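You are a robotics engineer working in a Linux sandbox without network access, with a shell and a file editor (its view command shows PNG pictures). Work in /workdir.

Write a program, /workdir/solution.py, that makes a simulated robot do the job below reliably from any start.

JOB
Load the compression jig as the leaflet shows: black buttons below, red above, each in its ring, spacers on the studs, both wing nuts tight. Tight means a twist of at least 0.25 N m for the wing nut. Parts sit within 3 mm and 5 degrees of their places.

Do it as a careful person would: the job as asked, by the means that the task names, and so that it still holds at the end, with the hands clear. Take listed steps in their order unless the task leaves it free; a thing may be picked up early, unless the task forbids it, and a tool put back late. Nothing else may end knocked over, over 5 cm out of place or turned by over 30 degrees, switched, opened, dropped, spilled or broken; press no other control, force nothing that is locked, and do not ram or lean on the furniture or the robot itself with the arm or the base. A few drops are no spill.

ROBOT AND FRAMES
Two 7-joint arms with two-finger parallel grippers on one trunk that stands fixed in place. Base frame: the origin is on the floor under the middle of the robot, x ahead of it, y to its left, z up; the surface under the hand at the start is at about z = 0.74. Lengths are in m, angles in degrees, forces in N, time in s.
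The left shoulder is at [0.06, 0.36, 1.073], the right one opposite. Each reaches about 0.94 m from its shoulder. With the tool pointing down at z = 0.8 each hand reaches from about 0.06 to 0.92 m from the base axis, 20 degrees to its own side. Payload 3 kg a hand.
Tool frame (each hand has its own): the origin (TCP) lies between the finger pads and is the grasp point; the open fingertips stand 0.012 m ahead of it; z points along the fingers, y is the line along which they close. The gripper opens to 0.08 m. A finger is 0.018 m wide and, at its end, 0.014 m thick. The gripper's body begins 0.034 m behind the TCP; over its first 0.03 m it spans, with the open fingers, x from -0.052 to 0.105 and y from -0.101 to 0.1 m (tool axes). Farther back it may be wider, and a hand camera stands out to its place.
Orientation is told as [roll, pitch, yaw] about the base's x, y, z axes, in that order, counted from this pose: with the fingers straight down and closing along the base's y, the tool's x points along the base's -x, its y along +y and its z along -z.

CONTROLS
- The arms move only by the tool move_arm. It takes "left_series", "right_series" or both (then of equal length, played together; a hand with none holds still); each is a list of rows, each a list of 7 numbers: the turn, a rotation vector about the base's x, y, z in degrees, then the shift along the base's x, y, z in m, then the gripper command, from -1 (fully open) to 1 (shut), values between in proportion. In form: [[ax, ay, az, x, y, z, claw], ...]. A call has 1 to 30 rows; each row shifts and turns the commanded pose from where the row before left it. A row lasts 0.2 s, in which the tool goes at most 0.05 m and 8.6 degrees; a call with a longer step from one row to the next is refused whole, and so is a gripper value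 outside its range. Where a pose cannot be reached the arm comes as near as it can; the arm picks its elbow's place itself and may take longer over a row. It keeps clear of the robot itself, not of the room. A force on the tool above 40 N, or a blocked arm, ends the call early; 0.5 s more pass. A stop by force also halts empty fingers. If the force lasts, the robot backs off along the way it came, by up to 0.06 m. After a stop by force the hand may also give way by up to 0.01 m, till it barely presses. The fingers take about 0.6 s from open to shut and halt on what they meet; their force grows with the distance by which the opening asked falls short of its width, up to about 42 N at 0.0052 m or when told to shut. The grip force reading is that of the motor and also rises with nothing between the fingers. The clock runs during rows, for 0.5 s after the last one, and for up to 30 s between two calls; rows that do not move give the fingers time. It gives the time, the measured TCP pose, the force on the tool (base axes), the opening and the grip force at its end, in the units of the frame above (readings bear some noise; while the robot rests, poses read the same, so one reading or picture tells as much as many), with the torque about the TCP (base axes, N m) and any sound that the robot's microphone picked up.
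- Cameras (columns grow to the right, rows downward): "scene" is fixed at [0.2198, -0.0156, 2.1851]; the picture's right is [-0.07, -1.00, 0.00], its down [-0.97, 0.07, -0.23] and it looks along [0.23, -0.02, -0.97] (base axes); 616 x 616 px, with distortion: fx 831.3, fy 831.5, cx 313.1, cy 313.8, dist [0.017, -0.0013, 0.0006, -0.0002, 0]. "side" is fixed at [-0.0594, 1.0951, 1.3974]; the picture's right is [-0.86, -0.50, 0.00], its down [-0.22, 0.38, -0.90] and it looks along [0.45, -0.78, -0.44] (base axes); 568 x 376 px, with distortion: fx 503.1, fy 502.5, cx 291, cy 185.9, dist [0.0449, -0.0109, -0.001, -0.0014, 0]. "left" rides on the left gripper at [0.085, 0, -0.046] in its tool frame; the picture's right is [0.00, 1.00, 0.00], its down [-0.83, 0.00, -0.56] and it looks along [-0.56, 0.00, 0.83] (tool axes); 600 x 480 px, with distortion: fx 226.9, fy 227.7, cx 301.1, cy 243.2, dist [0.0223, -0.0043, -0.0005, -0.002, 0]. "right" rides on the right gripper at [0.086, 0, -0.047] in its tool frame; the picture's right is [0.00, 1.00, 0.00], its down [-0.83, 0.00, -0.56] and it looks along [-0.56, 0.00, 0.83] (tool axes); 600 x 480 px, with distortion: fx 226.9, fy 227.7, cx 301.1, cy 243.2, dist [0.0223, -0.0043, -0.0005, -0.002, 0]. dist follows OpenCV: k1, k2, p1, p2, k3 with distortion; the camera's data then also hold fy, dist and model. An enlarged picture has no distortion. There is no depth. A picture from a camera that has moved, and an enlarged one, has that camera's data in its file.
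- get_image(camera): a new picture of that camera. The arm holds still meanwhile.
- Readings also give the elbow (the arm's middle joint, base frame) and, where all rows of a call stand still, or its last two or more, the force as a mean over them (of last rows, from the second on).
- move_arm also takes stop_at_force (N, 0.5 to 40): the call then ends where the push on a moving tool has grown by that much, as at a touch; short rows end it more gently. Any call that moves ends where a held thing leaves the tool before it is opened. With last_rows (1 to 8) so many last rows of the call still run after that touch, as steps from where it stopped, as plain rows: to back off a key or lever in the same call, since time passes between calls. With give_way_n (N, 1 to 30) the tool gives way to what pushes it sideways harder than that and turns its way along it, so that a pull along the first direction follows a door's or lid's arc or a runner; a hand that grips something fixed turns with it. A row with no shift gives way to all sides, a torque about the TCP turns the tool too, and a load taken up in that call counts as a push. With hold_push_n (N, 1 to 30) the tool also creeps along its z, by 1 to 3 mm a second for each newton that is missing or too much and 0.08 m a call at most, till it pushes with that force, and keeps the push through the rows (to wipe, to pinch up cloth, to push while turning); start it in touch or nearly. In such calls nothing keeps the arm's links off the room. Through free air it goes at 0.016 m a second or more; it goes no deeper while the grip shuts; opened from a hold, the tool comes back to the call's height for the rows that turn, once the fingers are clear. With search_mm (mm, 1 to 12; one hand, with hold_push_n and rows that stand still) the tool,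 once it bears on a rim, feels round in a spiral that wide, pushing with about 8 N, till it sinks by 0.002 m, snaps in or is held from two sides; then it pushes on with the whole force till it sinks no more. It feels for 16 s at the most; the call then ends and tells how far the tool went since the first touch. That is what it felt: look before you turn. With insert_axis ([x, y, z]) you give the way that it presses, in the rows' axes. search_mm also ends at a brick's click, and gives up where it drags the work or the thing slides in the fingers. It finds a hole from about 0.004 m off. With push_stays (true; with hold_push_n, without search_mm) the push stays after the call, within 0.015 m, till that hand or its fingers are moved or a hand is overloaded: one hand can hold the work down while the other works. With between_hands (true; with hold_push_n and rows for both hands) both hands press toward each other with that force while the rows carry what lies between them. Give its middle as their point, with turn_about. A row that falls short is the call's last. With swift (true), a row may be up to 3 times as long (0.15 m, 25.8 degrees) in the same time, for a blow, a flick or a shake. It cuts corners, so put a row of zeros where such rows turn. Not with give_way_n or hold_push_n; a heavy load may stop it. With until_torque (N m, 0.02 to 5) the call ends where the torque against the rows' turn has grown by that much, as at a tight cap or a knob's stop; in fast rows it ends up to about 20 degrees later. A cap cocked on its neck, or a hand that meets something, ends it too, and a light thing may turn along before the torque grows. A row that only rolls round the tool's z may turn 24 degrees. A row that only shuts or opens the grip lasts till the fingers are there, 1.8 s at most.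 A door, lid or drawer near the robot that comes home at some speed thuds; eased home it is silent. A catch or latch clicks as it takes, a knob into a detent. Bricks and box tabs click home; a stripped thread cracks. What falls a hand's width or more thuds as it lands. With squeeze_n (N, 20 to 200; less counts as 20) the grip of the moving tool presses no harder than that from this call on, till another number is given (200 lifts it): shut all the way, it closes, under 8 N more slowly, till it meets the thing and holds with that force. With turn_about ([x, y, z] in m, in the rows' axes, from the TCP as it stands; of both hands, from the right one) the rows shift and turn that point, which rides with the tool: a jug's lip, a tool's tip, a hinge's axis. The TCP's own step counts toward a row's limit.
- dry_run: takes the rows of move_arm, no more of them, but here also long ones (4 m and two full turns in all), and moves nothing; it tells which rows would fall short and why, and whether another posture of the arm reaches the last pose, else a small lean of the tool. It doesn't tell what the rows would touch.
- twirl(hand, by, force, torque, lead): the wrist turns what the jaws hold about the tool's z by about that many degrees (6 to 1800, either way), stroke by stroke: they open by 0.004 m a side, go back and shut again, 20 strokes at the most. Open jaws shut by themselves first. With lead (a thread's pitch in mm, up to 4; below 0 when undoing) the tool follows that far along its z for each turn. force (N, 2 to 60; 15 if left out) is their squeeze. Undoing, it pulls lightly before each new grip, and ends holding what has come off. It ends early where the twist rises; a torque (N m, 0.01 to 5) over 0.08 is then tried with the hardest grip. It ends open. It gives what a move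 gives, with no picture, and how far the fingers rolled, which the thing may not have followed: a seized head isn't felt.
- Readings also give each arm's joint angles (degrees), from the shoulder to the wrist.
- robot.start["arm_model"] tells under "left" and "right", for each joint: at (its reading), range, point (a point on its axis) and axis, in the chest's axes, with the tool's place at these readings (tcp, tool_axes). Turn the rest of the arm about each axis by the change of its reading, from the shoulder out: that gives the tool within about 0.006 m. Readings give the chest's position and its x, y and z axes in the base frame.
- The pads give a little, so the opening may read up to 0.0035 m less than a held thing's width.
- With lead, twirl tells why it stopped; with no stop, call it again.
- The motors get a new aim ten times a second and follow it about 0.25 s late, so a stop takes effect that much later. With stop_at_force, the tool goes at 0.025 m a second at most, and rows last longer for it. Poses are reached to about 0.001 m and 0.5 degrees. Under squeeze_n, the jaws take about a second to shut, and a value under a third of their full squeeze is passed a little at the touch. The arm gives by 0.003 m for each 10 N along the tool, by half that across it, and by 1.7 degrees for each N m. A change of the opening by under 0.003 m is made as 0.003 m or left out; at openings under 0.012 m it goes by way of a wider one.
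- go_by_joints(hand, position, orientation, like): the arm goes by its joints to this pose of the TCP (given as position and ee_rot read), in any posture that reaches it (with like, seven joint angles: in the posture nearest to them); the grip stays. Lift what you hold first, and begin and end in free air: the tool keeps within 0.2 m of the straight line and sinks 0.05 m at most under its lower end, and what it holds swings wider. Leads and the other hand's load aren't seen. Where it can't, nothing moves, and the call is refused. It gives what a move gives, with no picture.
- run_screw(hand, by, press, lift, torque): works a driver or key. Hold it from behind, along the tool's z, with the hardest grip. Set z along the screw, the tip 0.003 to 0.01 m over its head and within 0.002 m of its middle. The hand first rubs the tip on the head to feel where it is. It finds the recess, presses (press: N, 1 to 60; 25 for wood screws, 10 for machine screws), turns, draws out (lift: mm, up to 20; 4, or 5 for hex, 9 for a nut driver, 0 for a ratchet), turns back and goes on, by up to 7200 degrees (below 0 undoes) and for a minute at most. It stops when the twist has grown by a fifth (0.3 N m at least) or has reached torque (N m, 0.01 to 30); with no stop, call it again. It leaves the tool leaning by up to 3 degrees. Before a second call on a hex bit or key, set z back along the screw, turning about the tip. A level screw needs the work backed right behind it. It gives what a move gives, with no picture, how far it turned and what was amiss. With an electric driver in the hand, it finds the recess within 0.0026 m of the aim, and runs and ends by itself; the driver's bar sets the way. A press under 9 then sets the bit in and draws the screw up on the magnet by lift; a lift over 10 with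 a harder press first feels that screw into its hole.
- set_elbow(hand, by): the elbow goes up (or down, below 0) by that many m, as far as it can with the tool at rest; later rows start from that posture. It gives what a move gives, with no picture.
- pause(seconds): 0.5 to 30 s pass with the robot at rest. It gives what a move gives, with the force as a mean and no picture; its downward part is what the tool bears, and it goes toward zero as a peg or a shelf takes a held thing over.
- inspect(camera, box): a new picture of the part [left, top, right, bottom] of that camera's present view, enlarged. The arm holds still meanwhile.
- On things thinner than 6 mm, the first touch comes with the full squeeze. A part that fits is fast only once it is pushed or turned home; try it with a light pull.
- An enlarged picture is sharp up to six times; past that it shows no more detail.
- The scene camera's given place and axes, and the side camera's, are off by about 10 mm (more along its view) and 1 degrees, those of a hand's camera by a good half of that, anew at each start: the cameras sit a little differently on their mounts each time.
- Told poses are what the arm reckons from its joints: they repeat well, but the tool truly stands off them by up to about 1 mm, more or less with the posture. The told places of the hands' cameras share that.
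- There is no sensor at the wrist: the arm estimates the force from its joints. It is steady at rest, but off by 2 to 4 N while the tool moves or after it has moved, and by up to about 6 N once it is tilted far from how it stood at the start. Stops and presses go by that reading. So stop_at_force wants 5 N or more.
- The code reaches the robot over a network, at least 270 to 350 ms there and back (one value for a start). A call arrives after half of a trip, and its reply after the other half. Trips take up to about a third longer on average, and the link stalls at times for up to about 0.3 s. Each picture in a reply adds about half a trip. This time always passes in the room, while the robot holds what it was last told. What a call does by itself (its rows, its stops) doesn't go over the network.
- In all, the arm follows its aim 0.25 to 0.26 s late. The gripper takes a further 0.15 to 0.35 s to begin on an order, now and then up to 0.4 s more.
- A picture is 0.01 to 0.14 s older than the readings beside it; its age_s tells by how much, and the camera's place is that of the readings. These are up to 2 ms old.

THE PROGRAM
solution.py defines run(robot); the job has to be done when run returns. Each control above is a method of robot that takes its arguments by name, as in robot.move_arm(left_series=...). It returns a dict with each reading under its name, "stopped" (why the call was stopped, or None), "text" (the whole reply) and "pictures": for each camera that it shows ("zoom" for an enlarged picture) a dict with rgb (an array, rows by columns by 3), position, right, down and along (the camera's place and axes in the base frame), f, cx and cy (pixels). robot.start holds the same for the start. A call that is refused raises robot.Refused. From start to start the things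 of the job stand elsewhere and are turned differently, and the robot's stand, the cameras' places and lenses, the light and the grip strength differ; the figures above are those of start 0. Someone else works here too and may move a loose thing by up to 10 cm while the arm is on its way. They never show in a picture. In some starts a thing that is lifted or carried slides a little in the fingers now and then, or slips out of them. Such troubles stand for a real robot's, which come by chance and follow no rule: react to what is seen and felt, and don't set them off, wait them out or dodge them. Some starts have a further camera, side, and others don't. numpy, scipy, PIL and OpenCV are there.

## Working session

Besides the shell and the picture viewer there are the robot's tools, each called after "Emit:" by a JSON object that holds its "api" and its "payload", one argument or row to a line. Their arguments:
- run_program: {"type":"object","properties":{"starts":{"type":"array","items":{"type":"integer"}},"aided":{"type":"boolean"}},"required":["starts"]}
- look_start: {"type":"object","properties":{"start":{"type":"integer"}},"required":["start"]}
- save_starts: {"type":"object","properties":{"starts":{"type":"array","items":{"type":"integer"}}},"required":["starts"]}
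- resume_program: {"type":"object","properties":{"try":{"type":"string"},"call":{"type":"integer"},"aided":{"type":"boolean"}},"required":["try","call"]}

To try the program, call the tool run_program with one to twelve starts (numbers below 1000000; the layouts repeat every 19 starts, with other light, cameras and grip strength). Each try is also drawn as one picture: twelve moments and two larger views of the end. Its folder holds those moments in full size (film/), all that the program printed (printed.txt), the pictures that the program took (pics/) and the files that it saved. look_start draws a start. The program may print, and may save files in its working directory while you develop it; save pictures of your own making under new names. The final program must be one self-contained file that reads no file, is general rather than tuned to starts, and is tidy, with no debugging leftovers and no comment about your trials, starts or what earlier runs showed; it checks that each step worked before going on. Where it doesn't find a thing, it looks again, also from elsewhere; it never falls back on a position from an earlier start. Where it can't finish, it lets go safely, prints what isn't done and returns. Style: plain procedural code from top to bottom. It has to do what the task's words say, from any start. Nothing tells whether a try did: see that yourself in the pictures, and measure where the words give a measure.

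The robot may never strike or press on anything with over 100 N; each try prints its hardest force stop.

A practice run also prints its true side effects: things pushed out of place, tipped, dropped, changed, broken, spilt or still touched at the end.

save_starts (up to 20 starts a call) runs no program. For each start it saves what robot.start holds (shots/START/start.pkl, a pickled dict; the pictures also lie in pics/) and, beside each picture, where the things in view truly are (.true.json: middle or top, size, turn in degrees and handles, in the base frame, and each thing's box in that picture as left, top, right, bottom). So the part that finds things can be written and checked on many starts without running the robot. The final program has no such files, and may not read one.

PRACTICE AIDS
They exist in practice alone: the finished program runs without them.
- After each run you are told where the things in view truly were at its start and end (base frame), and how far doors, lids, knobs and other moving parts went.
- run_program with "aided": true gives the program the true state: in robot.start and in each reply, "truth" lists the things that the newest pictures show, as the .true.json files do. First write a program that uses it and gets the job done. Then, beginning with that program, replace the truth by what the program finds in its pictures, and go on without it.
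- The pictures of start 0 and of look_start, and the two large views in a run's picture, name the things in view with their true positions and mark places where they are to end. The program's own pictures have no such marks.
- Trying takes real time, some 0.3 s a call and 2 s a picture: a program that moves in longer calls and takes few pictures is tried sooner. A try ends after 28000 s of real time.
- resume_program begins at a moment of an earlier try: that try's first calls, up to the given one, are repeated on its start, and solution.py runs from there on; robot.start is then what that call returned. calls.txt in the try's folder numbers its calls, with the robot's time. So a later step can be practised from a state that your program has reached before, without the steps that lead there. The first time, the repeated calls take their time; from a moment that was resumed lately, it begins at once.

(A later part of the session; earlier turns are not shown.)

```bash
cd /workdir && cat src/d_fit.py src/e_find.py src/f_look.py
```

```text
# ---------------------------------------------------------------- pictures and edge fitting

def told_camera(picture):
    left, _, right = np.linalg.svd(np.array([picture["right"], picture["down"], picture["along"]]).T)
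    return np.array(picture["position"]), left @ right


def as_view(s, hand, picture):
    """A picture with its corrected camera, its shade of white and the hand's own parts that block it."""
    rgb, told = picture["rgb"].astype(np.float32), told_camera(picture)
    tool = chained(told, inverse(s.told_mount[hand]))
    screens = [box_solid(low - 0.001, high + 0.001) for low, high in hand_boxes(s.now[hand + "_width"])[[0, 5, 6, 7, 8]]]
    some = rgb[::4, ::4].reshape(-1, 3)
    return SimpleNamespace(
        hand=hand, rgb=rgb, told=told, camera=nudged(told, s.mount_error[hand]), screens=placed_solids(screens, tool),
        focal=np.array([picture["f"], picture.get("fy", picture["f"])]), centre=np.array([picture["cx"], picture["cy"]]),
        dist=picture.get("dist", np.zeros(5)), white=np.median(some[some.min(1) >= np.percentile(some.min(1), 65)], axis=0),
        strength=None)


def snap(s, hand, points=None, margin=0.015):
    """A new view from a hand's camera; enlarged to the given points, if there are any."""
    if points is None:
        return as_view(s, hand, order(s, "get_image", camera=hand)["pictures"][hand])
    camera = nudged(chained(tool_pose(s.stance[hand]), s.told_mount[hand]), s.mount_error[hand])
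    lens = s.lens[hand]
    frame, pixels = np.array(lens.rgb.shape[1::-1]), project(lens, points, camera)
    size = np.linalg.norm(points.mean(0) - camera[0]) / lens.focal[0]
    low, high = np.clip(pixels.min(0) - margin / size, 0, frame), np.clip(pixels.max(0) + margin / size, 0, frame)
    extent = frame * np.clip(((high - low) / frame).max(), min(0.00028 / size, 0.9), 1)
    corner = np.clip((low + high - extent) / 2, 0, frame - extent)
    box = [int(value) for value in np.r_[corner, corner + extent]]
    return as_view(s, hand, order(s, "inspect", camera=hand, box=box)["pictures"]["zoom"])


def project(view, points, camera=None):
    """The pixels of points; those far out of the field of view get pixels outside the picture."""
    eye, axes = camera or view.camera
    local = (points - eye) @ axes
    depth = np.maximum(local[..., 2], 1e-4)
    x, y = np.clip(local[..., 0] / depth, -1.7, 1.7), np.clip(local[..., 1] / depth, -1.7, 1.7)
    k1, k2, p1, p2 = view.dist[:4]
    r2 = x * x + y * y
    gain = 1 + k1 * r2 + k2 * r2 * r2 + 2 * p1 * y + 2 * p2 * x
    return np.stack([x * gain + p2 * r2, y * gain + p1 * r2], -1) * view.focal + view.centre


def in_picture(view, pixels, border=4):
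    return ((pixels > border) & (pixels < np.array(view.rgb.shape[1::-1]) - 1 - border)).all(-1)


def sample(image, pixels):
    pixels = pixels.astype(np.float32)
    return cv2.remap(image, pixels[..., 0], pixels[..., 1], cv2.INTER_LINEAR, borderMode=cv2.BORDER_REPLICATE)


def seen_edges(view, kind, pose, screens):
    """The edge points of a thing that show in the view: in its own frame, with their normals in the picture."""
    shape, edges = SHAPES[kind], [SHAPES[kind].edges]
    eye = (view.camera[0] - pose[0]) @ pose[1]
    for x, radius, low, high in shape.rods:
        away = np.hypot(eye[0] - x, eye[1])
        for side in (-1, 1) if away > radius else ():
            angle = np.arctan2(eye[1], eye[0] - x) + side * np.arccos(radius / away)
            foot = np.array([x + radius * np.cos(angle), radius * np.sin(angle), low])
            edges.append(straight(foot, foot + UP * (high - low), 0.002))
    edges = np.vstack(edges)
    edges = edges[unhidden(edges[:, :3], eye, shape.solids)]
    points = spot(pose, edges[:, :3])
    pixels = project(view, points)
    along = project(view, spot(pose, edges[:, :3] + 1e-4 * edges[:, 3:6])) - pixels
    normals = along[:, ::-1] * [1, -1] / (np.linalg.norm(along, axis=1, keepdims=True) + 1e-12)
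    keep = in_picture(view, pixels) & unhidden(points, view.camera[0], view.screens + screens)
    return edges[keep, :3], normals[keep], edges[keep, 6] > 0


def edge_strength(view):
    """Maps from 0 to 1 for eight directions of steps in colour, then for eight of dark lines."""
    if view.strength is None:
        smooth = cv2.GaussianBlur(view.rgb, (0, 0), 1.0)
        grey = smooth.mean(2)
        level = cv2.GaussianBlur(grey, (0, 0), 3) + 20
        gx, gy = (cv2.Sobel(smooth, cv2.CV_32F, *d, scale=1 / 8) for d in ((1, 0), (0, 1)))
        xx, xy, yy = (gx * gx).mean(2), (gx * gy).mean(2), (gy * gy).mean(2)
        hxx, hxy, hyy = (cv2.Sobel(grey, cv2.CV_32F, *d, scale=1 / 4) for d in ((2, 0), (1, 1), (0, 2)))
        steps, lines = [], []
        for angle in np.arange(8) * np.pi / 8:
            cc, cs, ss = (np.float32(v) for v in (np.cos(angle) ** 2, np.sin(2 * angle), np.sin(angle) ** 2))
            across = np.maximum(cc * xx + cs * xy + ss * yy, 0)
            steps.append(np.sqrt(across) - np.sqrt(np.maximum(xx + yy - across, 0)))
            across = cc * hxx + cs * hxy + ss * hyy
            lines.append(2 * (across - np.abs(hxx + hyy - across)))
        contrast = np.maximum(np.array(steps + lines), 0) / level
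        view.strength = contrast ** 2 / (contrast ** 2 + 0.02 ** 2)
    return view.strength


def pixel_size(view, point):
    return max((point - view.camera[0]) @ view.camera[1][:, 2], 0.03) / view.focal[0]


def rough_fits(views, kind, poses, screens, span, step):
    """Tries each pose at level shifts of up to span; gives the shifted poses, best first."""
    ticks = np.arange(-round(span / step), round(span / step) + 1) * step
    shifts = np.array(list(product(ticks, ticks, [0.0])))
    scores = np.zeros((len(poses), len(shifts)))
    for view in views:
        size = 2 * int(0.4 * step / pixel_size(view, poses[0][0]) + 0.5) + 1
        maps = np.array([cv2.blur(cv2.dilate(m, np.ones((size, size))), (3, 3)) for m in edge_strength(view)])
        for score, pose in zip(scores, poses):
            points, normals, painted = seen_edges(view, kind, pose, screens)
            layer = np.round(np.arctan2(normals[:, 1], normals[:, 0]) * 8 / np.pi).astype(int) % 8 + 8 * painted
            pixels = project(view, spot(pose, points) + shifts[:, None])
            u, v = np.clip(np.round(pixels).astype(int), 0, np.array(maps.shape[:0:-1]) - 1).transpose(2, 0, 1)
            score += (maps[layer, v, u] * in_picture(view, pixels)).sum(1) / (len(points) + 10)
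    return [(poses[k][0] + shifts[scores[k].argmax()], poses[k][1]) for k in np.argsort(-scores.max(1))]


def nearest_edges(view, pixels, normals, painted, reach, line_width):
    """For each pixel the offset along its normal to the best edge within reach, and that edge's contrast."""
    gap = int(np.clip(round(2 * line_width), 3, 10))
    ticks = np.arange(-2 * reach - gap, 2 * reach + gap + 1) / 2
    middle = pixels[:, None] + ticks[None, :, None] * normals[:, None]
    along = normals[:, None, ::-1] * [1, -1]
    profile = sum(sample(view.rgb, middle + k * along) for k in (-1.5, 0, 1.5)) / 3
    profile = np.stack([cv2.GaussianBlur(np.ascontiguousarray(profile[..., c]), (7, 1), 1.3) for c in range(3)], -1)
    grey = profile.mean(2)
    step = np.sqrt(((np.roll(profile, -1, 1) - np.roll(profile, 1, 1)) ** 2).mean(2))
    line = (np.roll(grey, gap, 1) + np.roll(grey, -gap, 1)) / 2 - grey
    contrast = np.where(painted[:, None], line / 2, step)[:, gap:-gap] / (grey.mean(1, keepdims=True) + 20)
    ticks = ticks[gap:-gap]
    peaks = (contrast[:, 1:-1] >= contrast[:, :-2]) & (contrast[:, 1:-1] > contrast[:, 2:])
    merit = peaks * np.minimum(contrast[:, 1:-1], 0.04 + contrast[:, 1:-1] / 4) * np.exp(-(ticks[1:-1] / reach) ** 2)
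    best, rows = merit.argmax(1) + 1, np.arange(len(pixels))
    before, top, after = (contrast[rows, best + k] for k in (-1, 0, 1))
    offset = ticks[best] + np.clip(0.25 * (before - after) / np.minimum(before - 2 * top + after, -1e-9), -0.25, 0.25)
    return offset, top * (merit.max(1) > 0)


def edge_misses(view, kind, pose, screens, reach):
    """For a thing's seen edge points: their place, normal, pixel, offset to the picture's edge and trust in it."""
    points, normals, painted = seen_edges(view, kind, pose, screens)
    pixels = project(view, spot(pose, points))
    if not len(points):
        return points, normals, painted, pixels, np.zeros(0), np.zeros(0)
    offset, contrast = nearest_edges(view, pixels, normals, painted, reach, 0.0012 / pixel_size(view, pose[0]))
    return points, normals, painted, pixels, offset, np.clip(contrast / 0.012 - 0.5, 0, 1)


def fine_fit(views, kind, start, screens, slack):
    """Moves a pose onto the pictures' edges; slack is how far it may be off along and about its own axes.
    Gives the pose and the share of the shape's edges that the pictures confirm."""
    change, slack = np.zeros(6), np.asarray(slack)
    for reach in (6, 4, 3, 2, 2):
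        pose, columns = nudged(start, change), []
        for view in views:
            points, normals, painted, pixels, offset, trust = edge_misses(view, kind, pose, screens, reach)
            slopes = [((project(view, spot(nudged(start, change + d), points)) - pixels) * normals).sum(1) * 1e3
                      for d in np.diag(slack * 1e-3)]
            scale = np.full(len(points), max(0.6, 0.00025 / pixel_size(view, pose[0])))
            columns.append(np.array([painted, offset, trust, scale, *slopes]))
        painted, offset, trust, scale, *slopes = np.hstack(columns)
        slopes, move_by = np.array(slopes).T, np.zeros(6)
        for spread in (reach / 2, reach / 3, 0, 0):
            weight = trust * (1 + 2 * painted) / (1 + ((offset - slopes @ move_by) / np.maximum(spread, scale)) ** 2)
            weighted = slopes.T * weight / (4 * scale) ** 2
            move_by = np.linalg.solve(weighted @ slopes + np.eye(6), weighted @ offset - change / slack)
        change += move_by * slack
    agreed = trust * (np.abs(offset - slopes @ move_by) < 1.7 * scale)
    return nudged(start, change), agreed.sum() / (len(agreed) + 5)


def fit(views, kind, poses, screens, slack, span=0.006, step=0.0015):
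    """The best fit near any of the poses, and how well it is confirmed."""
    starts = rough_fits(views, kind, poses, screens, span, step)[:3]
    return max((fine_fit(views, kind, start, screens, slack) for start in starts), key=lambda found: found[1])


# ---------------------------------------------------------------- colours and maps of the bench

CELL = 0.002
GRID = np.dstack(np.meshgrid(np.arange(0.14, 1.16, CELL), np.arange(-0.72, 0.72, CELL), indexing="ij"))


def ramp(value, zero, one):
    return np.clip((value - zero) / (one - zero), 0, 1)


def tints(colours):
    """How much colours, given as shares of white, look like a red button, the top plate, a spacer or none of them."""
    red, green, blue = np.moveaxis(np.log(colours + 0.04), -1, 0)
    shares = {"red": ramp(red - green, 0.4, 0.7), "top": ramp(blue - red, 0.35, 0.6)}
    shares["spacer"] = ramp(green - blue, 0.2, 0.5) * (1 - shares["red"])
    return shares, 1 - np.max(list(shares.values()), axis=0)


def colour_agrees(view, kind, pose, screens):
    skin = SHAPES[kind].skin
    points = spot(pose, skin.mean(0) + 0.75 * (skin - skin.mean(0)))
    pixels = project(view, points)
    pixels = pixels[in_picture(view, pixels) & unhidden(points, view.camera[0], view.screens + screens)]
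    if len(pixels) < 5:
        return False
    colour = np.median(sample(view.rgb, pixels[None])[0], axis=0) / view.white
    shares, plain = tints(colour)
    return shares.get(kind, plain) > 0.4 and (kind != "black" or colour.mean() < 0.55)


def disc(radius):
    count = round(radius / CELL)
    return (np.hypot(*np.mgrid[-count:count + 1, -count:count + 1]) <= count + 0.3).astype(np.uint8)


def averaged(image, kernel):
    return cv2.filter2D(image.astype(np.float32), -1, kernel / kernel.sum())


def cell(place):
    return tuple(np.clip(np.round((place[:2] - GRID[0, 0]) / CELL).astype(int), 0, np.array(GRID.shape[:2]) - 1))


def flattened(view, z):
    """The view as a map of the level z: its colours as shares of white, and which cells it shows."""
    points = np.dstack([GRID, np.full(GRID.shape[:2], z)])
    pixels, coarse = project(view, points), points[::3, ::3]
    free = unhidden(coarse.reshape(-1, 3), view.camera[0], view.screens).reshape(coarse.shape[:2])
    free = cv2.resize(cv2.erode(free.astype(np.uint8), np.ones((7, 7))), GRID.shape[1::-1])
    blur = 0.3 * CELL * view.focal[0] / (view.camera[0][2] - z)
    return sample(cv2.GaussianBlur(view.rgb, (0, 0), blur), pixels) / view.white, in_picture(view, pixels) & (free > 0)


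def likeness(view, z):
    """Maps of how much each cell looks like each sort of thing, and the weight of the view at each cell."""
    colours, shown = flattened(view, z)
    grey = colours.mean(2)
    around = cv2.morphologyEx(cv2.blur(np.where(shown, grey, 0), (3, 3)), cv2.MORPH_CLOSE, np.ones((31, 31)))
    maps, plain = tints(colours)
    maps["black"] = plain * ramp(grey / np.clip(around, 0.7, 1.3), 0.5, 0.35)
    maps["nut"] = (plain - maps["black"]) * ramp(grey / np.maximum(around, 0.6), 0.92, 0.75)
    maps["bench"] = plain - maps["black"] - maps["nut"]
    eye = view.camera[0]
    slant = np.linalg.norm(GRID - eye[:2], axis=2) / (eye[2] - z)
    return maps, shown / (1 + slant ** 2) ** 3


def merged_maps(views, z):
    """The views' likeness maps as a weighted mean, and which cells any of them shows."""
    each = [likeness(view, z) for view in views]
    total = sum(weight for _, weight in each)
    return {key: sum(maps[key] * weight for maps, weight in each) / (total + 1e-9) for key in each[0][0]}, total > 0


def bench_top(maps):
    """The largest stretch of bare bench, with the things on it."""
    bare = cv2.morphologyEx((maps["bench"] > 0.6).astype(np.uint8), cv2.MORPH_OPEN, disc(0.01))
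    outlines, _ = cv2.findContours(bare, cv2.RETR_EXTERNAL, cv2.CHAIN_APPROX_SIMPLE)
    return cv2.drawContours(np.zeros_like(bare), [max(outlines, key=cv2.contourArea)], 0, 1, -1) > 0


def clutter_points(maps, shown, top):
    """Points on the plates' rest and on what stands at the back, where the leaflet leans away from the robot."""
    border = (np.cumsum(top, axis=0) > 20) & ~top & shown & (cv2.dilate(top.astype(np.uint8), disc(0.012)) > 0)
    feet, blue = GRID[::4, ::4][border[::4, ::4]], GRID[::3, ::3][(top & (maps["top"] > 0.6))[::3, ::3]]
    layers = [(feet + [0.6 * z, 0], z) for z in np.arange(0.005, 0.2, 0.015)] + [(blue, 0.005)]
    return np.vstack([np.c_[places, np.full(len(places), BENCH + z)] for places, z in layers])


def peaks(score, least, spacing):
    """The places and scores of a map's peaks, highest first."""
    score, found = score.astype(np.float32), []
    while score.max() > least:
        row, column = np.unravel_index(score.argmax(), score.shape)
        found.append((GRID[row, column], float(score[row, column])))
        cv2.circle(score, (int(column), int(row)), round(spacing / CELL), 0, -1)
    return found


def blob_scores(maps, kind):
    """How much each cell looks like the middle of a small part."""
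    radius = 0.012 if kind == "nut" else WIDTH[kind] / 2 - 0.002
    surround = disc(0.032) - np.pad(disc(0.022), 5)
    return averaged(maps[kind], disc(radius)) - averaged(maps[kind], surround) - 0.4 * averaged(1 - maps["bench"], surround)


def ring_rows(view):
    """Where a view shows three rings in a row: place, yaw and score, best first."""
    colours, shown = flattened(view, BENCH + 0.02)
    grey = colours.mean(2)
    lines = ramp(cv2.morphologyEx(grey, cv2.MORPH_BLACKHAT, np.ones((5, 5))) / (grey + 0.1), 0, 0.12) * shown
    radius = np.hypot(*np.mgrid[-10:11, -10:11]) * CELL
    ring = averaged(lines, np.exp(-((radius - RING_RADIUS) / 0.0015) ** 2)) - averaged(lines, disc(0.011))
    yaws = np.arange(0, 180, 3)
    rows = np.array([np.min([np.roll(ring, np.round(towards(yaw)[:2] * x / CELL).astype(int), (0, 1)) for x in RINGS], axis=0)
                     for yaw in yaws])
    return [(place, yaws[rows[(slice(None), *cell(place))].argmax()], score) for place, score in peaks(rows.max(0), 0.3, 0.06)]


def blue_bars(maps):
    """Where the maps show something blue of about a plate's size: place and yaw."""
    blue = cv2.morphologyEx((maps["top"] > 0.5).astype(np.uint8), cv2.MORPH_CLOSE, disc(0.006))
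    outlines, _ = cv2.findContours(cv2.morphologyEx(blue, cv2.MORPH_OPEN, disc(0.018)), cv2.RETR_EXTERNAL, cv2.CHAIN_APPROX_NONE)
    found = []
    for outline in outlines:
        (x, y), sides, angle = cv2.minAreaRect(GRID[outline[:, 0, 1], outline[:, 0, 0]].astype(np.float32))
        if 0.12 < max(sides) < 0.21 and min(sides) < 0.085:
            found.append((np.array([x, y]), angle + 90 * (sides[1] > sides[0])))
    return found


# ---------------------------------------------------------------- finding things

LEVEL = [0.005, 0.005, 0.0002, 0.1, 0.1, 4]
FREE = [0.005, 0.005, 0.005, 8, 8, 8]
SURE = 0.55


def stacked(s):
    """The jig and the parts on it, as kinds and poses."""
    return [("jig", s.jig)] + [(seat.kind, chained(s.jig, seat.filled)) for seat in s.seats if seat.filled]


def solids_of(things):
    return [solid for kind, pose in things for solid in placed_solids(SHAPES[kind].solids, pose)]


def others(s, thing=None):
    return stacked(s) + [(other.kind, other.pose) for other in s.loose if other is not thing]


def covers(kind, pose, place, margin):
    """Whether a thing's outline, widened by the margin, takes in a place."""
    local = (np.r_[place[:2], pose[0][2]] - pose[0]) @ pose[1]
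    return bool((np.abs(local[:2]) < np.abs(SHAPES[kind].skin[:, :2]).max(0) + margin).all())


def turned_about(pose, angles):
    return [(pose[0], turn([0, 0, angle]) @ pose[1]) for angle in angles]


def views_of_bench(s, shift):
    views = []
    for hand in HANDS:
        make_way(s, hand)
        for x, y in ((0.47, 0.26), (0.68, 0.34), (0.66, 0.06)):
            travel(s, hand, within_reach(s, hand, [x + shift[0], (y + shift[1]) * SIDE[hand], 1.08, 0, 14, 0]))
            views.append(snap(s, hand))
    return views


def ringed_things(views):
    """The best sightings of the empty jig and of the middle plate."""
    best = {}
    for view in views:
        for place, yaw, score in ring_rows(view)[:3]:
            fits = {kind: fit([view], kind, [upright(*place, BENCH + z, yaw) for z in levels], [], FREE, 0.012, 0.003)
                    for kind, levels in (("jig", [0]), ("middle", [0, REST_TOP]))}
            kind = max(fits, key=lambda name: fits[name][1])
            if fits[kind][1] + score > best.get(kind, (None, 0.75))[1]:
                best[kind] = upright(*place, BENCH + REST_TOP * (kind == "middle"), yaw), fits[kind][1] + score
    return {kind: pose for kind, (pose, _) in best.items()}


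def calibrate(s, hand, kind, pose):
    """Finds how the camera sits on the hand from four views of a row of rings; tells whether they agreed."""
    make_way(s, hand)
    sideways, sightings = towards(heading(pose[0] - s.shoulder[hand]) + 90), []
    for swing, offset in ((-120, 0.03), (-40, -0.03), (40, 0.03), (120, -0.03)):
        place = np.r_[pose[0][:2], BENCH + 0.135] + offset * sideways
        travel(s, hand, within_reach(s, hand, np.r_[place, 0, 0, easy_yaw(s, hand, place) + swing]))
        view = snap(s, hand, spot(pose, SHAPES[kind].skin), 0.03)
        guesses = [nudged(pose, [0, 0, z, 0, 0, yaw]) for z in (0, -0.01, 0.01) for yaw in (0, -4, 4)]
        seen, quality = fit([view], kind, guesses, [], [0.01, 0.01, 0.01, 2, 2, 3], 0.032, 0.002)
        points, normals, painted, pixels, miss, trust = edge_misses(view, kind, seen, [], 2)
        if quality < 0.4 or trust[painted].sum() < 60:
            return False
        sightings.append((view, points[painted], normals[painted], (pixels + normals * miss[:, None])[painted], trust[painted]))
    slack = np.r_[[0.006] * 3, [0.6] * 3, 0.03, 0.03, 0.0001, 0.001, 0.001, 5, ([0.0003] * 3 + [0.1] * 3) * len(sightings)]

    def misses(scaled):
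        mount, target, *wobbles = (scaled * slack).reshape(-1, 6)
        off = [((project(view, spot(nudged(pose, target), points), nudged(nudged(view.told, mount), wobble)) - pixels) * normals).sum(1) * trust
               for (view, points, normals, pixels, trust), wobble in zip(sightings, wobbles)]
        return np.concatenate([scaled, 2 * np.concatenate(off)])

    solved = least_squares(misses, np.zeros(len(slack)), loss="soft_l1")
    if np.abs(solved.x[12:]).max() > 3 or solved.fun.std() > 0.7:
        return False
    s.mount_error[hand] = solved.x[:6] * slack[:6]
    return True


def get_bearings(s):
    """Finds the jig, calibrates both hands' cameras and lists the parts."""
    waiting = list(HANDS[::-1])
    for shift in s.rng.uniform(-0.05, 0.05, (4, 2)) * np.arange(4).clip(0, 1)[:, None]:
        views = views_of_bench(s, shift)
        ringed = ringed_things(views)
        if "jig" not in ringed:
            continue
        s.jig = ringed["jig"]
        for hand in list(waiting):
            kind = min(ringed, key=lambda name: abs(apart(ringed[name][0], s.shoulder[hand]) - 0.55) + 0.05 * (name != "jig"))
            if calibrate(s, hand, kind, ringed[kind]):
                waiting.remove(hand)
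        if not waiting:
            for view in views:
                view.camera = nudged(view.told, s.mount_error[view.hand])
            return take_stock(s, views)
    raise RuntimeError("the jig was not found, or the cameras could not be calibrated on it")


def place_jig(s, views, span=0.006, held=()):
    """Fits the jig near where it last was; tells whether it is there."""
    wide = span > 0.03
    guesses = turned_about(s.jig, range(-45, 46, 5) if wide else (0, -3, 3))
    screens = solids_of(list(held) + stacked(s)[1:] * (not wide))
    pose, quality = fit(views, "jig", guesses, screens, LEVEL, span, 0.004 if wide else 0.0015 + span / 20)
    if quality < 0.4:
        return False
    s.jig = upright(*pose[0][:2], BENCH, heading(pose[1][:, 0]))
    return True


def nearest_views(views, place):
    """The two views that show a place best."""
    showing = [view for view in views if in_picture(view, project(view, place), 40)
               and unhidden(place[None], view.camera[0], view.screens)[0]]
    return sorted(showing or views, key=lambda view: apart(view.camera[0], place))[:2]


def take_stock(s, views):
    """Lists the loose parts, the clutter and the bare places that the views show."""
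    if not place_jig(s, nearest_views(views, s.jig[0]), 0.024):
        place_jig(s, nearest_views(views, s.jig[0]), 0.12)
    maps, shown = merged_maps(views, BENCH + 0.008)
    top = bench_top(maps)
    s.clutter = clutter_points(maps, shown, top)
    s.bare = cv2.distanceTransform((top & (maps["bench"] > 0.6)).astype(np.uint8), cv2.DIST_L2, 5) * CELL
    s.loose = []
    for kind in (*PLATES, *BUTTONS, "spacer", "nut"):
        wanted = sum(seat.kind == kind and not seat.filled for seat in s.seats)
        if not wanted:
            continue
        if kind in PLATES:
            guesses = blue_bars(maps) if kind == "top" else [row[:2] for view in views for row in ring_rows(view)[:2]]
            found = [fit(nearest_views(views, np.r_[place, BENCH]), kind, [upright(*place, BENCH + z, yaw) for z in (REST_TOP, 0)],
                         [], LEVEL, 0.018, 0.003) for place, yaw in guesses]
        else:
            found = [(upright(*place, BENCH), score) for place, score in peaks(blob_scores(maps, kind), 0.25, WIDTH[kind] * 0.9)]
        doubt = [0.35 * (not top[cell(pose[0])]) + 0.3 * sum(k == kind and apart(p, pose[0]) < 0.012 for k, p in s.blanks) for pose, _ in found]
        for rank in np.argsort([less - score for less, (_, score) in zip(doubt, found)]):
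            pose, score = found[rank]
            taken = any(covers(*other, pose[0], 0.012 if kind == "nut" else 0.003) for other in others(s) if other[0] in ("jig", kind) or kind == "nut")
            if wanted and score - doubt[rank] > 0.15 and not taken:
                s.loose.append(SimpleNamespace(kind=kind, pose=pose, tries=0))
                wanted -= 1


def survey(s):
    take_stock(s, views_of_bench(s, s.rng.uniform(-0.04, 0.04, 2)))


def lookout(s, hand, place, yaw, z=TRAVEL_Z):
    """A stance from which the camera sees a place; beyond reach, one that faces it."""
    stance = np.r_[place[:2], z, 0, 0, yaw]
    if spare_reach(s, hand, stance) < -0.03:
        stance[5] = heading(place - s.shoulder[hand]) + wrap(yaw - heading(place - s.shoulder[hand])) / 3
    stance = within_reach(s, hand, stance)
    stance[5] = easy_yaw(s, hand, stance) + np.clip(wrist_turn(s, hand, stance), -138, 138)
    return stance


def resting_poses(kind, place, yaw, levels):
    """The ways a part may lie at a place, on any of the levels."""
    if kind in PLATES:
        turns = [turn([0, 0, yaw + a]) @ turn([r, t, 0]) for a in (0, -6, 6) for r, t in ((0, 0), (15, 0), (-15, 0), (0, 8), (0, -8))]
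    elif kind == "nut":
        turns = [turn([0, 0, a]) @ turn([r, 0, 0]) for r in (0, 70, 110, 180) for a in range(0, 360 if r % 180 else 180, 15)]
    else:
        turns = [np.eye(3)] + [turn([0, 0, a]) @ turn([r, 0, 0]) for r in (30, 60, 90) for a in range(0, 360 if r < 90 else 180, 30)]
    skin = SHAPES[kind].skin
    return [(np.r_[place[:2] - (axes @ skin.mean(0))[:2], z - (skin @ axes[2]).min()], axes) for axes in turns for z in levels]


def examine(s, hand, thing):
    """Fits a part's pose from where the hand is and, unless it plainly stands upright, from a second side too."""
    kind, place = thing.kind, spot(thing.pose, SHAPES[thing.kind].skin.mean(0))
    screens = solids_of([other for other in others(s, thing) if apart(other[1][0], place) < 0.15])
    views = [snap(s, hand, spot(thing.pose, SHAPES[kind].skin), 0.03)]
    if lean(thing.pose) < 3:
        angles = range(0, 180, 12) if kind == "nut" else (0, -4, 4) if kind in PLATES else [0]
        level = upright(*thing.pose[0], heading(thing.pose[1][:, 0]))
        pose, quality = fit(views, kind, turned_about(level, angles), screens, LEVEL, 0.015)
        if quality > 0.65 and colour_agrees(views[0], kind, pose, screens):
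            thing.pose = pose
            return True
    here = s.stance[hand]
    travel(s, hand, lookout(s, hand, place, here[5] - 100 * np.sign(wrist_turn(s, hand, here))))
    views.append(snap(s, hand, spot(thing.pose, SHAPES[kind].skin), 0.03))
    near = obstacles(s, thing, place, 0.1 if kind in PLATES else 0.035)
    levels = np.arange(BENCH, min(near[:, 2].max(initial=BENCH), BENCH + STUD_TOP) + 0.004, 0.007)
    guesses = resting_poses(kind, place, heading(thing.pose[1][:, 0]), levels)
    pose, quality = fit(views, kind, guesses, screens, FREE, 0.02, 0.002)
    if quality < SURE or not any(colour_agrees(view, kind, pose, screens) for view in views):
        return False
    thing.pose = pose
    return True


def check_stack(s, hand):
    """Looks at the jig from above; a part of the open level that is not in its place counts as loose again."""
    make_way(s, hand)
    across = heading(s.jig[1][:, 1])
    yaw = min((across, across + 180), key=lambda angle: abs(wrap(angle - easy_yaw(s, hand, s.jig[0]))))
    for sides in ([yaw], [yaw + 50, yaw - 50]):
        views = []
        for side in sides:
            travel(s, hand, lookout(s, hand, s.jig[0], side, TRAVEL_Z + 0.025))
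            views.append(snap(s, hand, spot(s.jig, SHAPES["jig"].skin)))
        if not place_jig(s, views):
            continue
        misses = [seat for seat in open_level(s) if not check_seat(s, views, seat)]
        if not misses:
            return True
        if len(sides) > 1:
            for seat in misses:
                s.loose.insert(0, SimpleNamespace(kind=seat.kind, pose=chained(s.jig, seat.filled), tries=0))
                seat.filled = None
            return False
    survey(s)
    return False


def open_level(s):
    """The filled seats that no plate covers."""
    filled = [seat for seat in s.seats if seat.filled]
    floor = max([seat.place[2] for seat in filled if seat.kind in PLATES], default=0)
    return [seat for seat in filled if seat.place[2] >= floor and seat.kind != "nut"]


def check_seat(s, views, seat):
    """Measures where a placed part sits and tells whether that is close enough."""
    screens = solids_of([("jig", s.jig)] + [(other.kind, chained(s.jig, other.filled)) for other in s.seats if other.filled and other is not seat])
    slack = [0.003, 0.003, 0.0003, 0.3, 0.3, 2] if len(views) == 1 else [0.003, 0.003, 0.002, 3, 3, 2]
    pose, quality = fit(views, seat.kind, [chained(s.jig, upright(*seat.place))], screens, slack)
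    if quality < SURE or not colour_agrees(views[0], seat.kind, pose, screens):
        return False
    seat.filled = chained(inverse(s.jig), pose)
    return np.linalg.norm(seat.filled[0] - seat.place) < 0.002 and lean(seat.filled) < 3
```

```bash
cd /workdir && cat src/g_handle.py src/h_nuts.py src/i_run.py
```

```text
# ---------------------------------------------------------------- picking and placing
# A grip has the hand, the stance that takes the part, the part's pose in the tool's frame and its width.

def obstacles(s, thing, place, radius):
    """Points on everything near a place but the thing itself."""
    points = np.vstack([s.clutter] + [spot(pose, SHAPES[kind].skin) for kind, pose in others(s, thing)])
    return points[np.hypot(*(points[:, :2] - place[:2]).T) < radius]


def clearance(stance, opening, points):
    """The least distance from the hand to the points, and from its body to the bench."""
    position, axes = tool_pose(stance)
    boxes = hand_boxes(opening)
    middles, halves = boxes.mean(1), (boxes[:, 1] - boxes[:, 0]) / 2
    over_bench = (position[2] + middles @ axes[2] - halves @ np.abs(axes[2]))[:5].min() - BENCH
    gaps = np.maximum(np.abs(((points - position) @ axes)[:, None] - middles) - halves, 0)
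    return min(np.sqrt((gaps ** 2).sum(2).min(initial=1)), over_bench)


def finger_drop(axes):
    """How far the fingers' lowest corner lies under the tool's origin."""
    return 0.012 * abs(axes[2, 2]) + 0.009 * abs(axes[2, 0])


def crowding(gap):
    return 3 * ramp(gap, 0.012, 0.002) + ramp(gap, 0.03, 0.012) * 0.3


def grips(kind, pose):
    """The ways to take a part between the pads, each with a cost."""
    skin = SHAPES[kind].skin
    bottom = spot(pose, skin)[:, 2].min()
    angles = (0, 180) if kind in PLATES else (0, 180, 20, -20, 160, 200, 90, 270) if kind == "nut" else range(0, 360, 15)
    for angle, tilt, roll in product(angles, (0, 10, -10, 20, -20, 30, 40, 48), (0, 4, -4, 8, -8) if kind in PLATES else [0]):
        by_wings = kind == "nut" and angle % 180 == 90
        line = pose[1] @ towards(angle + 90)
        slope = np.degrees(np.arcsin(line[2]))
        if abs(slope) > 25:
            continue
        axes = turn([0, 0, heading(line) - 90]) @ turn([slope, 0, 0]) @ turn([0, tilt, 0]) @ FINGERS_DOWN
        middle = spot(pose, UP * (0.015 if by_wings else 0.006 if kind == "nut" else HEIGHT[kind] / 2))
        width = 0.042 if by_wings else WIDTH[kind]
        floor = max(bottom - 0.003, BENCH + 0.002) if kind in PLATES else bottom + 0.002
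        rise = max(floor + finger_drop(axes) + abs(line[2]) * (width / 2 + 0.02) - middle[2], 0)
        upward = np.cross(line, towards(heading(line) + 90))
        tool = middle + upward * rise / upward[2], axes
        frame = pose if kind == "nut" else nudged(pose, [0, 0, 0, 0, 0, angle])
        yield SimpleNamespace(stance=stance_for(tool) + [0, 0, 0, roll, 0, 0], hold=chained(inverse(tool), frame), width=width, by_wings=by_wings,
                              cost=abs(tilt) / 20 + abs(roll) / 2 + abs(slope) / 5 + 3 * by_wings + 0.3 * (kind == "nut" and angle % 90 > 0))


def stance_at_seat(s, hand, seat, grip, thing):
    """The best stance that puts a held part on its seat, or None."""
    goal, best = chained(s.jig, upright(*seat.place)), (np.inf, None)
    if grip.by_wings:
        return None
    points = obstacles(s, thing, goal[0], 0.14)
    flip = np.diag([1, -1, -1]) if grip.hold[1][2, 2] > 0 and seat.kind not in ("nut", *PLATES) else np.eye(3)
    hold = spot(grip.hold, UP * HEIGHT[seat.kind] * (flip[2, 2] < 0)), grip.hold[1] @ flip
    for pose in turned_about(goal, (0, 180) if seat.kind in PLATES else range(0, 360, 15)):
        stance = stance_for(chained(pose, inverse(hold)))
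        if seat.kind == "spacer":
            stance[2] = max(stance[2], BENCH + STUD_TOP - 0.0305)
        if np.abs(stance[3:5]).max() > (6 if seat.kind == "nut" else 22):
            return None
        if reachable(s, hand, stance) and reachable(s, hand, at_height(stance, TRAVEL_Z)):
            gap, wrist = clearance(stance, grip.width + 0.009, points), wrist_turn(s, hand, stance)
            along = abs(wrap(stance[5] - heading(s.jig[1][:, 0]), 180))
            cost = crowding(gap) + (abs(wrist - 100) / 30 if seat.kind == "nut" else abs(wrist) / 200 + along / 200)
            if gap > 0.001 and cost < best[0]:
                best = cost, stance
    return best[1]


def best_grip(s, thing, seat, hands):
    """The cheapest grip that is free of obstacles; one that reaches the seat too comes first."""
    points, options = obstacles(s, thing, thing.pose[0], 0.2), []
    for grip in grips(thing.kind, thing.pose):
        for hand in hands:
            if reachable(s, hand, grip.stance) and reachable(s, hand, grip.stance + np.r_[0.03 * UP, 0, 0, 0]):
                cost = (grip.cost + abs(wrist_turn(s, hand, grip.stance)) / 200 + abs(apart(grip.stance, s.shoulder[hand]) - 0.5)
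                        + 0.2 * (hand != s.hand) + s.rng.uniform(0, 0.5) * max(thing.tries - 2, 0))
                options.append((cost, SimpleNamespace(**vars(grip), hand=hand)))
    best, reaches = (np.inf, None), {}
    for cost, grip in sorted(options, key=lambda option: option[0]):
        if cost >= best[0]:
            break
        gap = clearance(grip.stance, grip.width + 0.012, points)
        if gap > 0.001:
            key = grip.hand, grip.by_wings, round(grip.hold[1][0, 2], 1), round(grip.hold[1][1, 2], 1)
            if key not in reaches:
                reaches[key] = stance_at_seat(s, grip.hand, seat, grip, thing) is not None
            cost += crowding(gap) + (0 if reaches[key] else 6 + least_lean(thing.kind, grip)[0] / 4)
            if cost < best[0]:
                best = cost, grip
    return best[1]


def least_lean(kind, grip):
    """How nearly upright a held part can be put down, and the tilt of the tool for that."""
    options = []
    for tilt in range(-20, 49, 2):
        angle = lean(chained(tool_pose(np.r_[0, 0, 0, 0, tilt, 0]), grip.hold))
        options.append((angle if kind in ("nut", *PLATES) else min(angle, 180 - angle), tilt))
    return min(options)


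def stance_at_bare_place(s, grip, thing, seat):
    """A stance that puts a held part down on the bare bench, where a hand that reaches its seat can take it."""
    hand, here = grip.hand, s.stance[grip.hand]
    tilt, goal = least_lean(thing.kind, grip)[1], spot(s.jig, seat.place)
    takers = [other for other in HANDS if spare_reach(s, other, np.r_[goal[:2], BENCH + 0.04, 0, 0, 0]) > 0.003] or HANDS
    size = np.abs(SHAPES[thing.kind].skin).max()
    options = []
    for place in GRID[::10, ::10][s.bare[::10, ::10] > size * 0.6 + 0.015]:
        if any(0.36 < apart(place, s.shoulder[other]) < 0.76 for other in takers):
            options.append((apart(place, here) + 0.3 * apart(place, goal) - 3 * min(s.bare[cell(place)], size + 0.05), place))
    for _, place in sorted(options, key=lambda option: option[0]):
        points = obstacles(s, thing, place, 0.2)
        for swing in sorted(range(-120, 121, 20), key=lambda angle: abs(angle - wrist_turn(s, hand, here))):
            stance = np.r_[place, 0, 0, tilt, easy_yaw(s, hand, np.r_[place, 0]) + swing]
            skin = spot(chained(tool_pose(stance), grip.hold), SHAPES[thing.kind].skin)
            stance[2] = BENCH + max(-skin[:, 2].min(), finger_drop(tool_pose(stance)[1]) + 0.001)
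            room = np.linalg.norm(points[:, None, :2] - skin[::6, :2], axis=2).min(initial=1)
            if (room > 0.025 and min(s.bare[cell(point)] for point in skin[::6]) > 0.015 and reachable(s, hand, stance)
                    and clearance(stance, grip.width + 0.02, points) > 0.008):
                return stance
    raise RuntimeError("there is no room to put a part down")


def holds(s, grip):
    return abs(s.now[grip.hand + "_width"] + 0.0012 - grip.width) < 0.0035


def seen_hold(s, thing, grip):
    """The held part's pose in the tool's frame as the camera sees it, and how well it is confirmed."""
    tool = tool_pose(s.stance[grip.hand])
    pose = chained(tool, grip.hold)
    view = snap(s, grip.hand, spot(pose, SHAPES[thing.kind].skin))
    guesses = [nudged(pose, [0, 0, z, 0, tilt, 0]) for z in np.arange(-0.006, 0.003, 0.001) for tilt in (0, -6, 6)]
    span = 0.004 * (thing.kind in PLATES)
    slack = [0.0001 + span, 0.001, 0.003, 0.7, 3, 3 if thing.kind == "nut" else 0.7]
    pose, quality = fit([view], thing.kind, guesses, [], slack, span, 0.001)
    return chained(inverse(tool), pose), quality


def let_go(s, hand, opening):
    set_jaws(s, hand, opening)
    move(s, hand, [within_reach(s, hand, at_height(s.stance[hand], s.stance[hand][2] + 0.04))], step=0.03)
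    s.grip = None


def pick_up(s, thing, seat):
    """Looks at a part closely and grips it; gives the grip, or None where it was not there or not caught."""
    thing.tries += 1
    grip = best_grip(s, thing, seat, HANDS)
    hand = s.hand = grip.hand if grip else min(HANDS, key=lambda name: abs(apart(thing.pose[0], s.shoulder[name]) - 0.5))
    make_way(s, hand)
    s.opening[hand] = 0.08
    travel(s, hand, lookout(s, hand, thing.pose[0], grip.stance[5] if grip else easy_yaw(s, hand, thing.pose[0])))
    if not examine(s, hand, thing):
        s.blanks.append((thing.kind, thing.pose[0]))
        s.loose = [other for other in s.loose if other is not thing]
        survey(s)
        return None
    grip = best_grip(s, thing, seat, HANDS)
    if grip is None:
        raise RuntimeError(f"a part ({thing.kind}) lies where no hand can take it")
    if grip.hand != hand:
        s.hand = grip.hand
        return None
    s.opening[hand] = grip.width + 0.012
    if travel(s, hand, at_height(grip.stance, grip.stance[2] + 0.025)) or move(s, hand, [grip.stance], stop_at_force=10):
        let_go(s, hand, s.opening[hand])
        return None
    set_jaws(s, hand, 0.0)
    if not holds(s, grip):
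        let_go(s, hand, grip.width + 0.016)
        return None
    s.grip = grip
    grip.first_seen = seen_hold(s, thing, grip)[0]
    return grip


def follow_slide(s, thing, grip):
    """Corrects the hold by how far the part has slid since it was gripped; tells whether it was seen well."""
    seen, quality = seen_hold(s, thing, grip)
    slide = chained(seen, inverse(grip.first_seen))
    moved = chained(slide, grip.hold)
    if np.linalg.norm(moved[0] - grip.hold[0]) > 0.0008 or Rotation.from_matrix(slide[1]).magnitude() > np.radians(2):
        grip.hold, grip.first_seen = moved, seen
    return quality > 0.35


def put_down(s, thing, seat, grip):
    """Puts a held part on a bare place, from where it can be taken anew."""
    stance = stance_at_bare_place(s, grip, thing, seat)
    if travel(s, grip.hand, at_height(stance, stance[2] + 0.012)) or not holds(s, grip):
        return False
    move(s, grip.hand, [stance], stop_at_force=8)
    pose = chained(tool_pose(s.stance[grip.hand]), grip.hold)
    thing.pose = upright(*spot(pose, UP * HEIGHT[thing.kind] / 2)[:2], BENCH, heading(pose[1][:, 0]))
    let_go(s, grip.hand, grip.width + 0.02)
    return True


def carry_to_seat(s, thing, seat, grip):
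    """Brings a held part over its seat and looks at both; gives the stance that seats it, or None."""
    hand = grip.hand
    stance = stance_at_seat(s, hand, seat, grip, thing)
    if stance is None:
        return None
    over = at_height(stance, TRAVEL_Z)
    if thing.kind in PLATES:
        over[:3] += 0.075 * s.jig[1][:, 1] * np.sign((s.shoulder[hand] - s.jig[0]) @ s.jig[1][:, 1])
    if travel(s, hand, within_reach(s, hand, over)) or not holds(s, grip) or not follow_slide(s, thing, grip):
        return None
    held = [(thing.kind, chained(tool_pose(s.stance[hand]), grip.hold))]
    if not place_jig(s, [snap(s, hand, spot(s.jig, SHAPES["jig"].skin))], held=held):
        return None
    return stance_at_seat(s, hand, seat, grip, thing)


def lower_onto_seat(s, seat, grip, stance):
    """Lowers a held part gently, over the studs if it has holes; tells whether it got down."""
    hand, depth = grip.hand, stance[2] - seat.place[2] - BENCH
    if seat.kind == "spacer":
        depth = grip.hold[0][2]
    above = at_height(stance, stance[2] + 0.015 if seat.kind in BUTTONS else BENCH + STUD_TOP + depth + 0.004)
    if travel(s, hand, above) or not holds(s, grip):
        return False
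    goal = at_height(stance, stance[2] - 0.0005)
    lowest = stance[2] + (0.0095 if seat.kind == "nut" else 0.003)
    for _ in range(3):
        move(s, hand, [goal], stop_at_force=8)
        if s.stance[hand][2] < lowest or seat.kind in BUTTONS or not holds(s, grip):
            break
        play(s, hand, [np.zeros(6)] * 2, hold_push_n=6, search_mm=3)
        goal[:2] = s.stance[hand][:2]
    threaded = seat.kind == "spacer" and s.stance[hand][2] - depth < BENCH + STUD_TOP - 0.015
    return holds(s, grip) and (s.stance[hand][2] < lowest or threaded)


def bring(s, thing, seat):
    """Takes a part to its seat, or else nearer to it; tells whether it is seated."""
    grip = pick_up(s, thing, seat)
    if grip is None:
        return False
    stance = carry_to_seat(s, thing, seat, grip)
    if stance is not None and lower_onto_seat(s, seat, grip, stance):
        s.loose = [other for other in s.loose if other is not thing]
        seat.filled = upright(*seat.place)
        if seat.kind == "nut":
            start_nut(s, seat, grip)
        let_go(s, grip.hand, grip.width + 0.009)
        return True
    if not holds(s, grip) or not put_down(s, thing, seat, grip):
        let_go(s, grip.hand, grip.width + 0.009)
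        survey(s)
    return False


# ---------------------------------------------------------------- wing nuts

PITCH = 0.00125


def spin(s, hand, axis, by, pace, **options):
    """Turns the tool clockwise about an upright axis, sinking with the thread."""
    count = int(np.ceil(by / pace))
    offset = (s.stance[hand][:3] - axis) * [1, 1, 0]
    path = np.round([turn([0, 0, -angle]) @ offset - offset - UP * PITCH * angle / 360 for angle in np.linspace(0, by, count + 1)], 4)
    return play(s, hand, [np.r_[0, 0, -by / count, shift] for shift in np.diff(path, axis=0)], **options)


def start_nut(s, seat, grip):
    here = s.stance[grip.hand]
    spin(s, grip.hand, spot(tool_pose(here), grip.hold[0]), min(wrist_turn(s, grip.hand, here) + 135, 220), 7.5, until_torque=0.7)


def nut_hand(s, seats):
    """The hand that stands most at ease over these seats."""
    return max(HANDS, key=lambda hand: min(spare_reach(s, hand, np.r_[spot(s.jig, seat.place) + 0.014 * UP, 0, 0, 0]) for seat in seats))


def see_nut(s, hand, seat, yaw):
    """Looks at the jig and at the nut on a stud; tells whether both were seen."""
    for side in (yaw, yaw - 90):
        travel(s, hand, lookout(s, hand, spot(s.jig, seat.place), side, BENCH + 0.125))
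        view = snap(s, hand, spot(s.jig, SHAPES["jig"].skin))
        if not place_jig(s, [view]):
            continue
        guess = chained(s.jig, upright(*seat.place[:2], seat.filled[0][2], heading(seat.filled[1][:, 0])))
        guesses = [nudged(guess, [0, 0, z, 0, 0, angle]) for z in (0, -0.002, 0.002) for angle in range(0, 180, 10)]
        screens = solids_of([("jig", s.jig)] + [part for part in stacked(s) if part[0] == "top"])
        pose, quality = fit([view], "nut", guesses, screens, [0.0002, 0.0002, 0.003, 0.5, 0.5, 6], 0, 0.001)
        if quality > 0.45:
            seat.filled = chained(inverse(s.jig), pose)
            return True
    return False


def stroke(s, hand, seat, by, pace, torque):
    """Turns a nut once. Gives how far it went on the stud, how far it dragged the jig and whether the twist stopped it."""
    before, jig_before = heading(seat.filled[1][:, 0]), heading(s.jig[1][:, 0])
    axis = spot(s.jig, np.r_[seat.place[:2], max(seat.filled[0][2], seat.place[2] + 0.001)])
    easy = easy_yaw(s, hand, axis)
    wrist = wrap(before + jig_before - 15 - easy - 45, 180) + 45
    by = min(by, wrist + 140)
    stance = np.r_[axis + 0.0145 * UP, 0, 0, easy + wrist]
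    s.opening[hand] = 0.032
    if move(s, hand, [at_height(stance, BENCH + 0.105)]) or move(s, hand, [stance], stop_at_force=10):
        let_go(s, hand, 0.032)
        return (0, 0, False) if see_nut(s, hand, seat, stance[5]) else None
    set_jaws(s, hand, 0.0)
    stopped = spin(s, hand, axis, by, pace, until_torque=torque)
    turned = wrist - wrist_turn(s, hand, s.stance[hand])
    let_go(s, hand, 0.032)
    if not see_nut(s, hand, seat, easy + wrap(wrist - turned + 15 - 45, 180) + 45):
        return None
    dragged = wrap(jig_before - heading(s.jig[1][:, 0]))
    advance = turned - 40 + wrap(before - heading(seat.filled[1][:, 0]) - turned + 40, 180)
    return advance, dragged, bool(stopped)


def run_nut_down(s, seat):
    """Spins a nut down to the top plate; tells whether it got there."""
    hand = s.hand if spare_reach(s, s.hand, np.r_[spot(s.jig, seat.place) + 0.014 * UP, 0, 0, 0]) > 0 else nut_hand(s, [seat])
    make_way(s, hand)
    seat.filled = upright(*seat.place[:2], seat.place[2] + 0.006)
    if not see_nut(s, hand, seat, easy_yaw(s, hand, s.jig[0]) + 45):
        return False
    for _ in range(30):
        if seat.filled[0][2] < seat.place[2] + 0.001:
            return True
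        if stroke(s, hand, seat, 180, 20, 0.7) is None:
            return False
    return False


def tighten(s):
    """Tightens the nuts by turns, till each in turn only drags the jig along."""
    nuts = [seat for seat in s.seats if seat.kind == "nut"]
    tight = 0
    for seat in nuts * 20:
        hand = nut_hand(s, nuts)
        if spare_reach(s, hand, np.r_[spot(s.jig, seat.place) + 0.014 * UP, 0, 0, 0]) < 0:
            hand = nut_hand(s, [seat])
        make_way(s, hand)
        if not see_nut(s, hand, seat, easy_yaw(s, hand, s.jig[0]) + 45):
            raise RuntimeError("a wing nut is not seen on its stud")
        result = stroke(s, hand, seat, 90, 6, 0.75)
        if result and result[2]:
            result = stroke(s, hand, seat, 34, 4, 1.2)
        tight = tight + 1 if result and result[0] < 12 and result[1] > 1 else 0
        if tight == 2:
            return
    raise RuntimeError("the wing nuts did not come tight")


# ---------------------------------------------------------------- the job

def leaflet_seats():
    """The parts' places on the jig, in the leaflet's order."""
    seats, z = [], BASE_TOP
    for button, plate in zip(BUTTONS, PLATES):
        seats += [("spacer", x, z) for x in STUDS] + [(button, x, z) for x in RINGS] + [(plate, 0.0, z + HEIGHT[button])]
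        z += HEIGHT[button] + HEIGHT[plate]
    seats += [("nut", x, z) for x in STUDS]
    return [SimpleNamespace(kind=kind, place=np.array([x, 0.0, z]), filled=None) for kind, x, z in seats]


def set_up(robot):
    start = robot.start
    s = SimpleNamespace(robot=robot, now=start, seats=leaflet_seats(), loose=[], blanks=[], jig=None, grip=None, hand=HANDS[0],
                        stance={}, opening={}, shoulder={}, told_mount={}, mount_error={}, lens={}, rng=np.random.default_rng(0))
    for hand in HANDS:
        picture = start["pictures"][hand]
        s.stance[hand], s.opening[hand], s.mount_error[hand] = reading(s, hand), 0.08, np.zeros(6)
        s.shoulder[hand] = np.array(start["chest position"]) + start["arm_model"][hand]["point"][0]
        s.told_mount[hand] = chained(inverse(tool_pose(s.stance[hand])), told_camera(picture))
        s.lens[hand] = as_view(s, hand, picture)
    return s


def load_jig(s):
    """Fills the seats in their order, checking the stack after each part."""
    for _ in range(6 * len(s.seats)):
        seat = next((seat for seat in s.seats if not seat.filled), None)
        if seat is None:
            return
        parts = [thing for thing in s.loose if thing.kind == seat.kind]
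        if not parts:
            survey(s)
            continue
        thing = min(parts, key=lambda part: apart(part.pose[0], spot(s.jig, seat.place)))
        if not bring(s, thing, seat):
            continue
        if seat.kind != "nut":
            check_stack(s, s.hand)
        elif not run_nut_down(s, seat):
            seat.filled = None
            survey(s)
    raise RuntimeError("too many attempts failed")


def run(robot):
    s = set_up(robot)
    try:
        get_bearings(s)
        load_jig(s)
        tighten(s)
        print("The jig is loaded and both wing nuts are tight.")
    except (RuntimeError, robot.Refused) as trouble:
        missing = [seat.kind for seat in s.seats if not seat.filled]
        print(f"Not done: {trouble}. Parts not in place: {', '.join(missing) or 'none'}. The wing nuts are not tight.")
    for hand in HANDS:
        park(s, hand)
```

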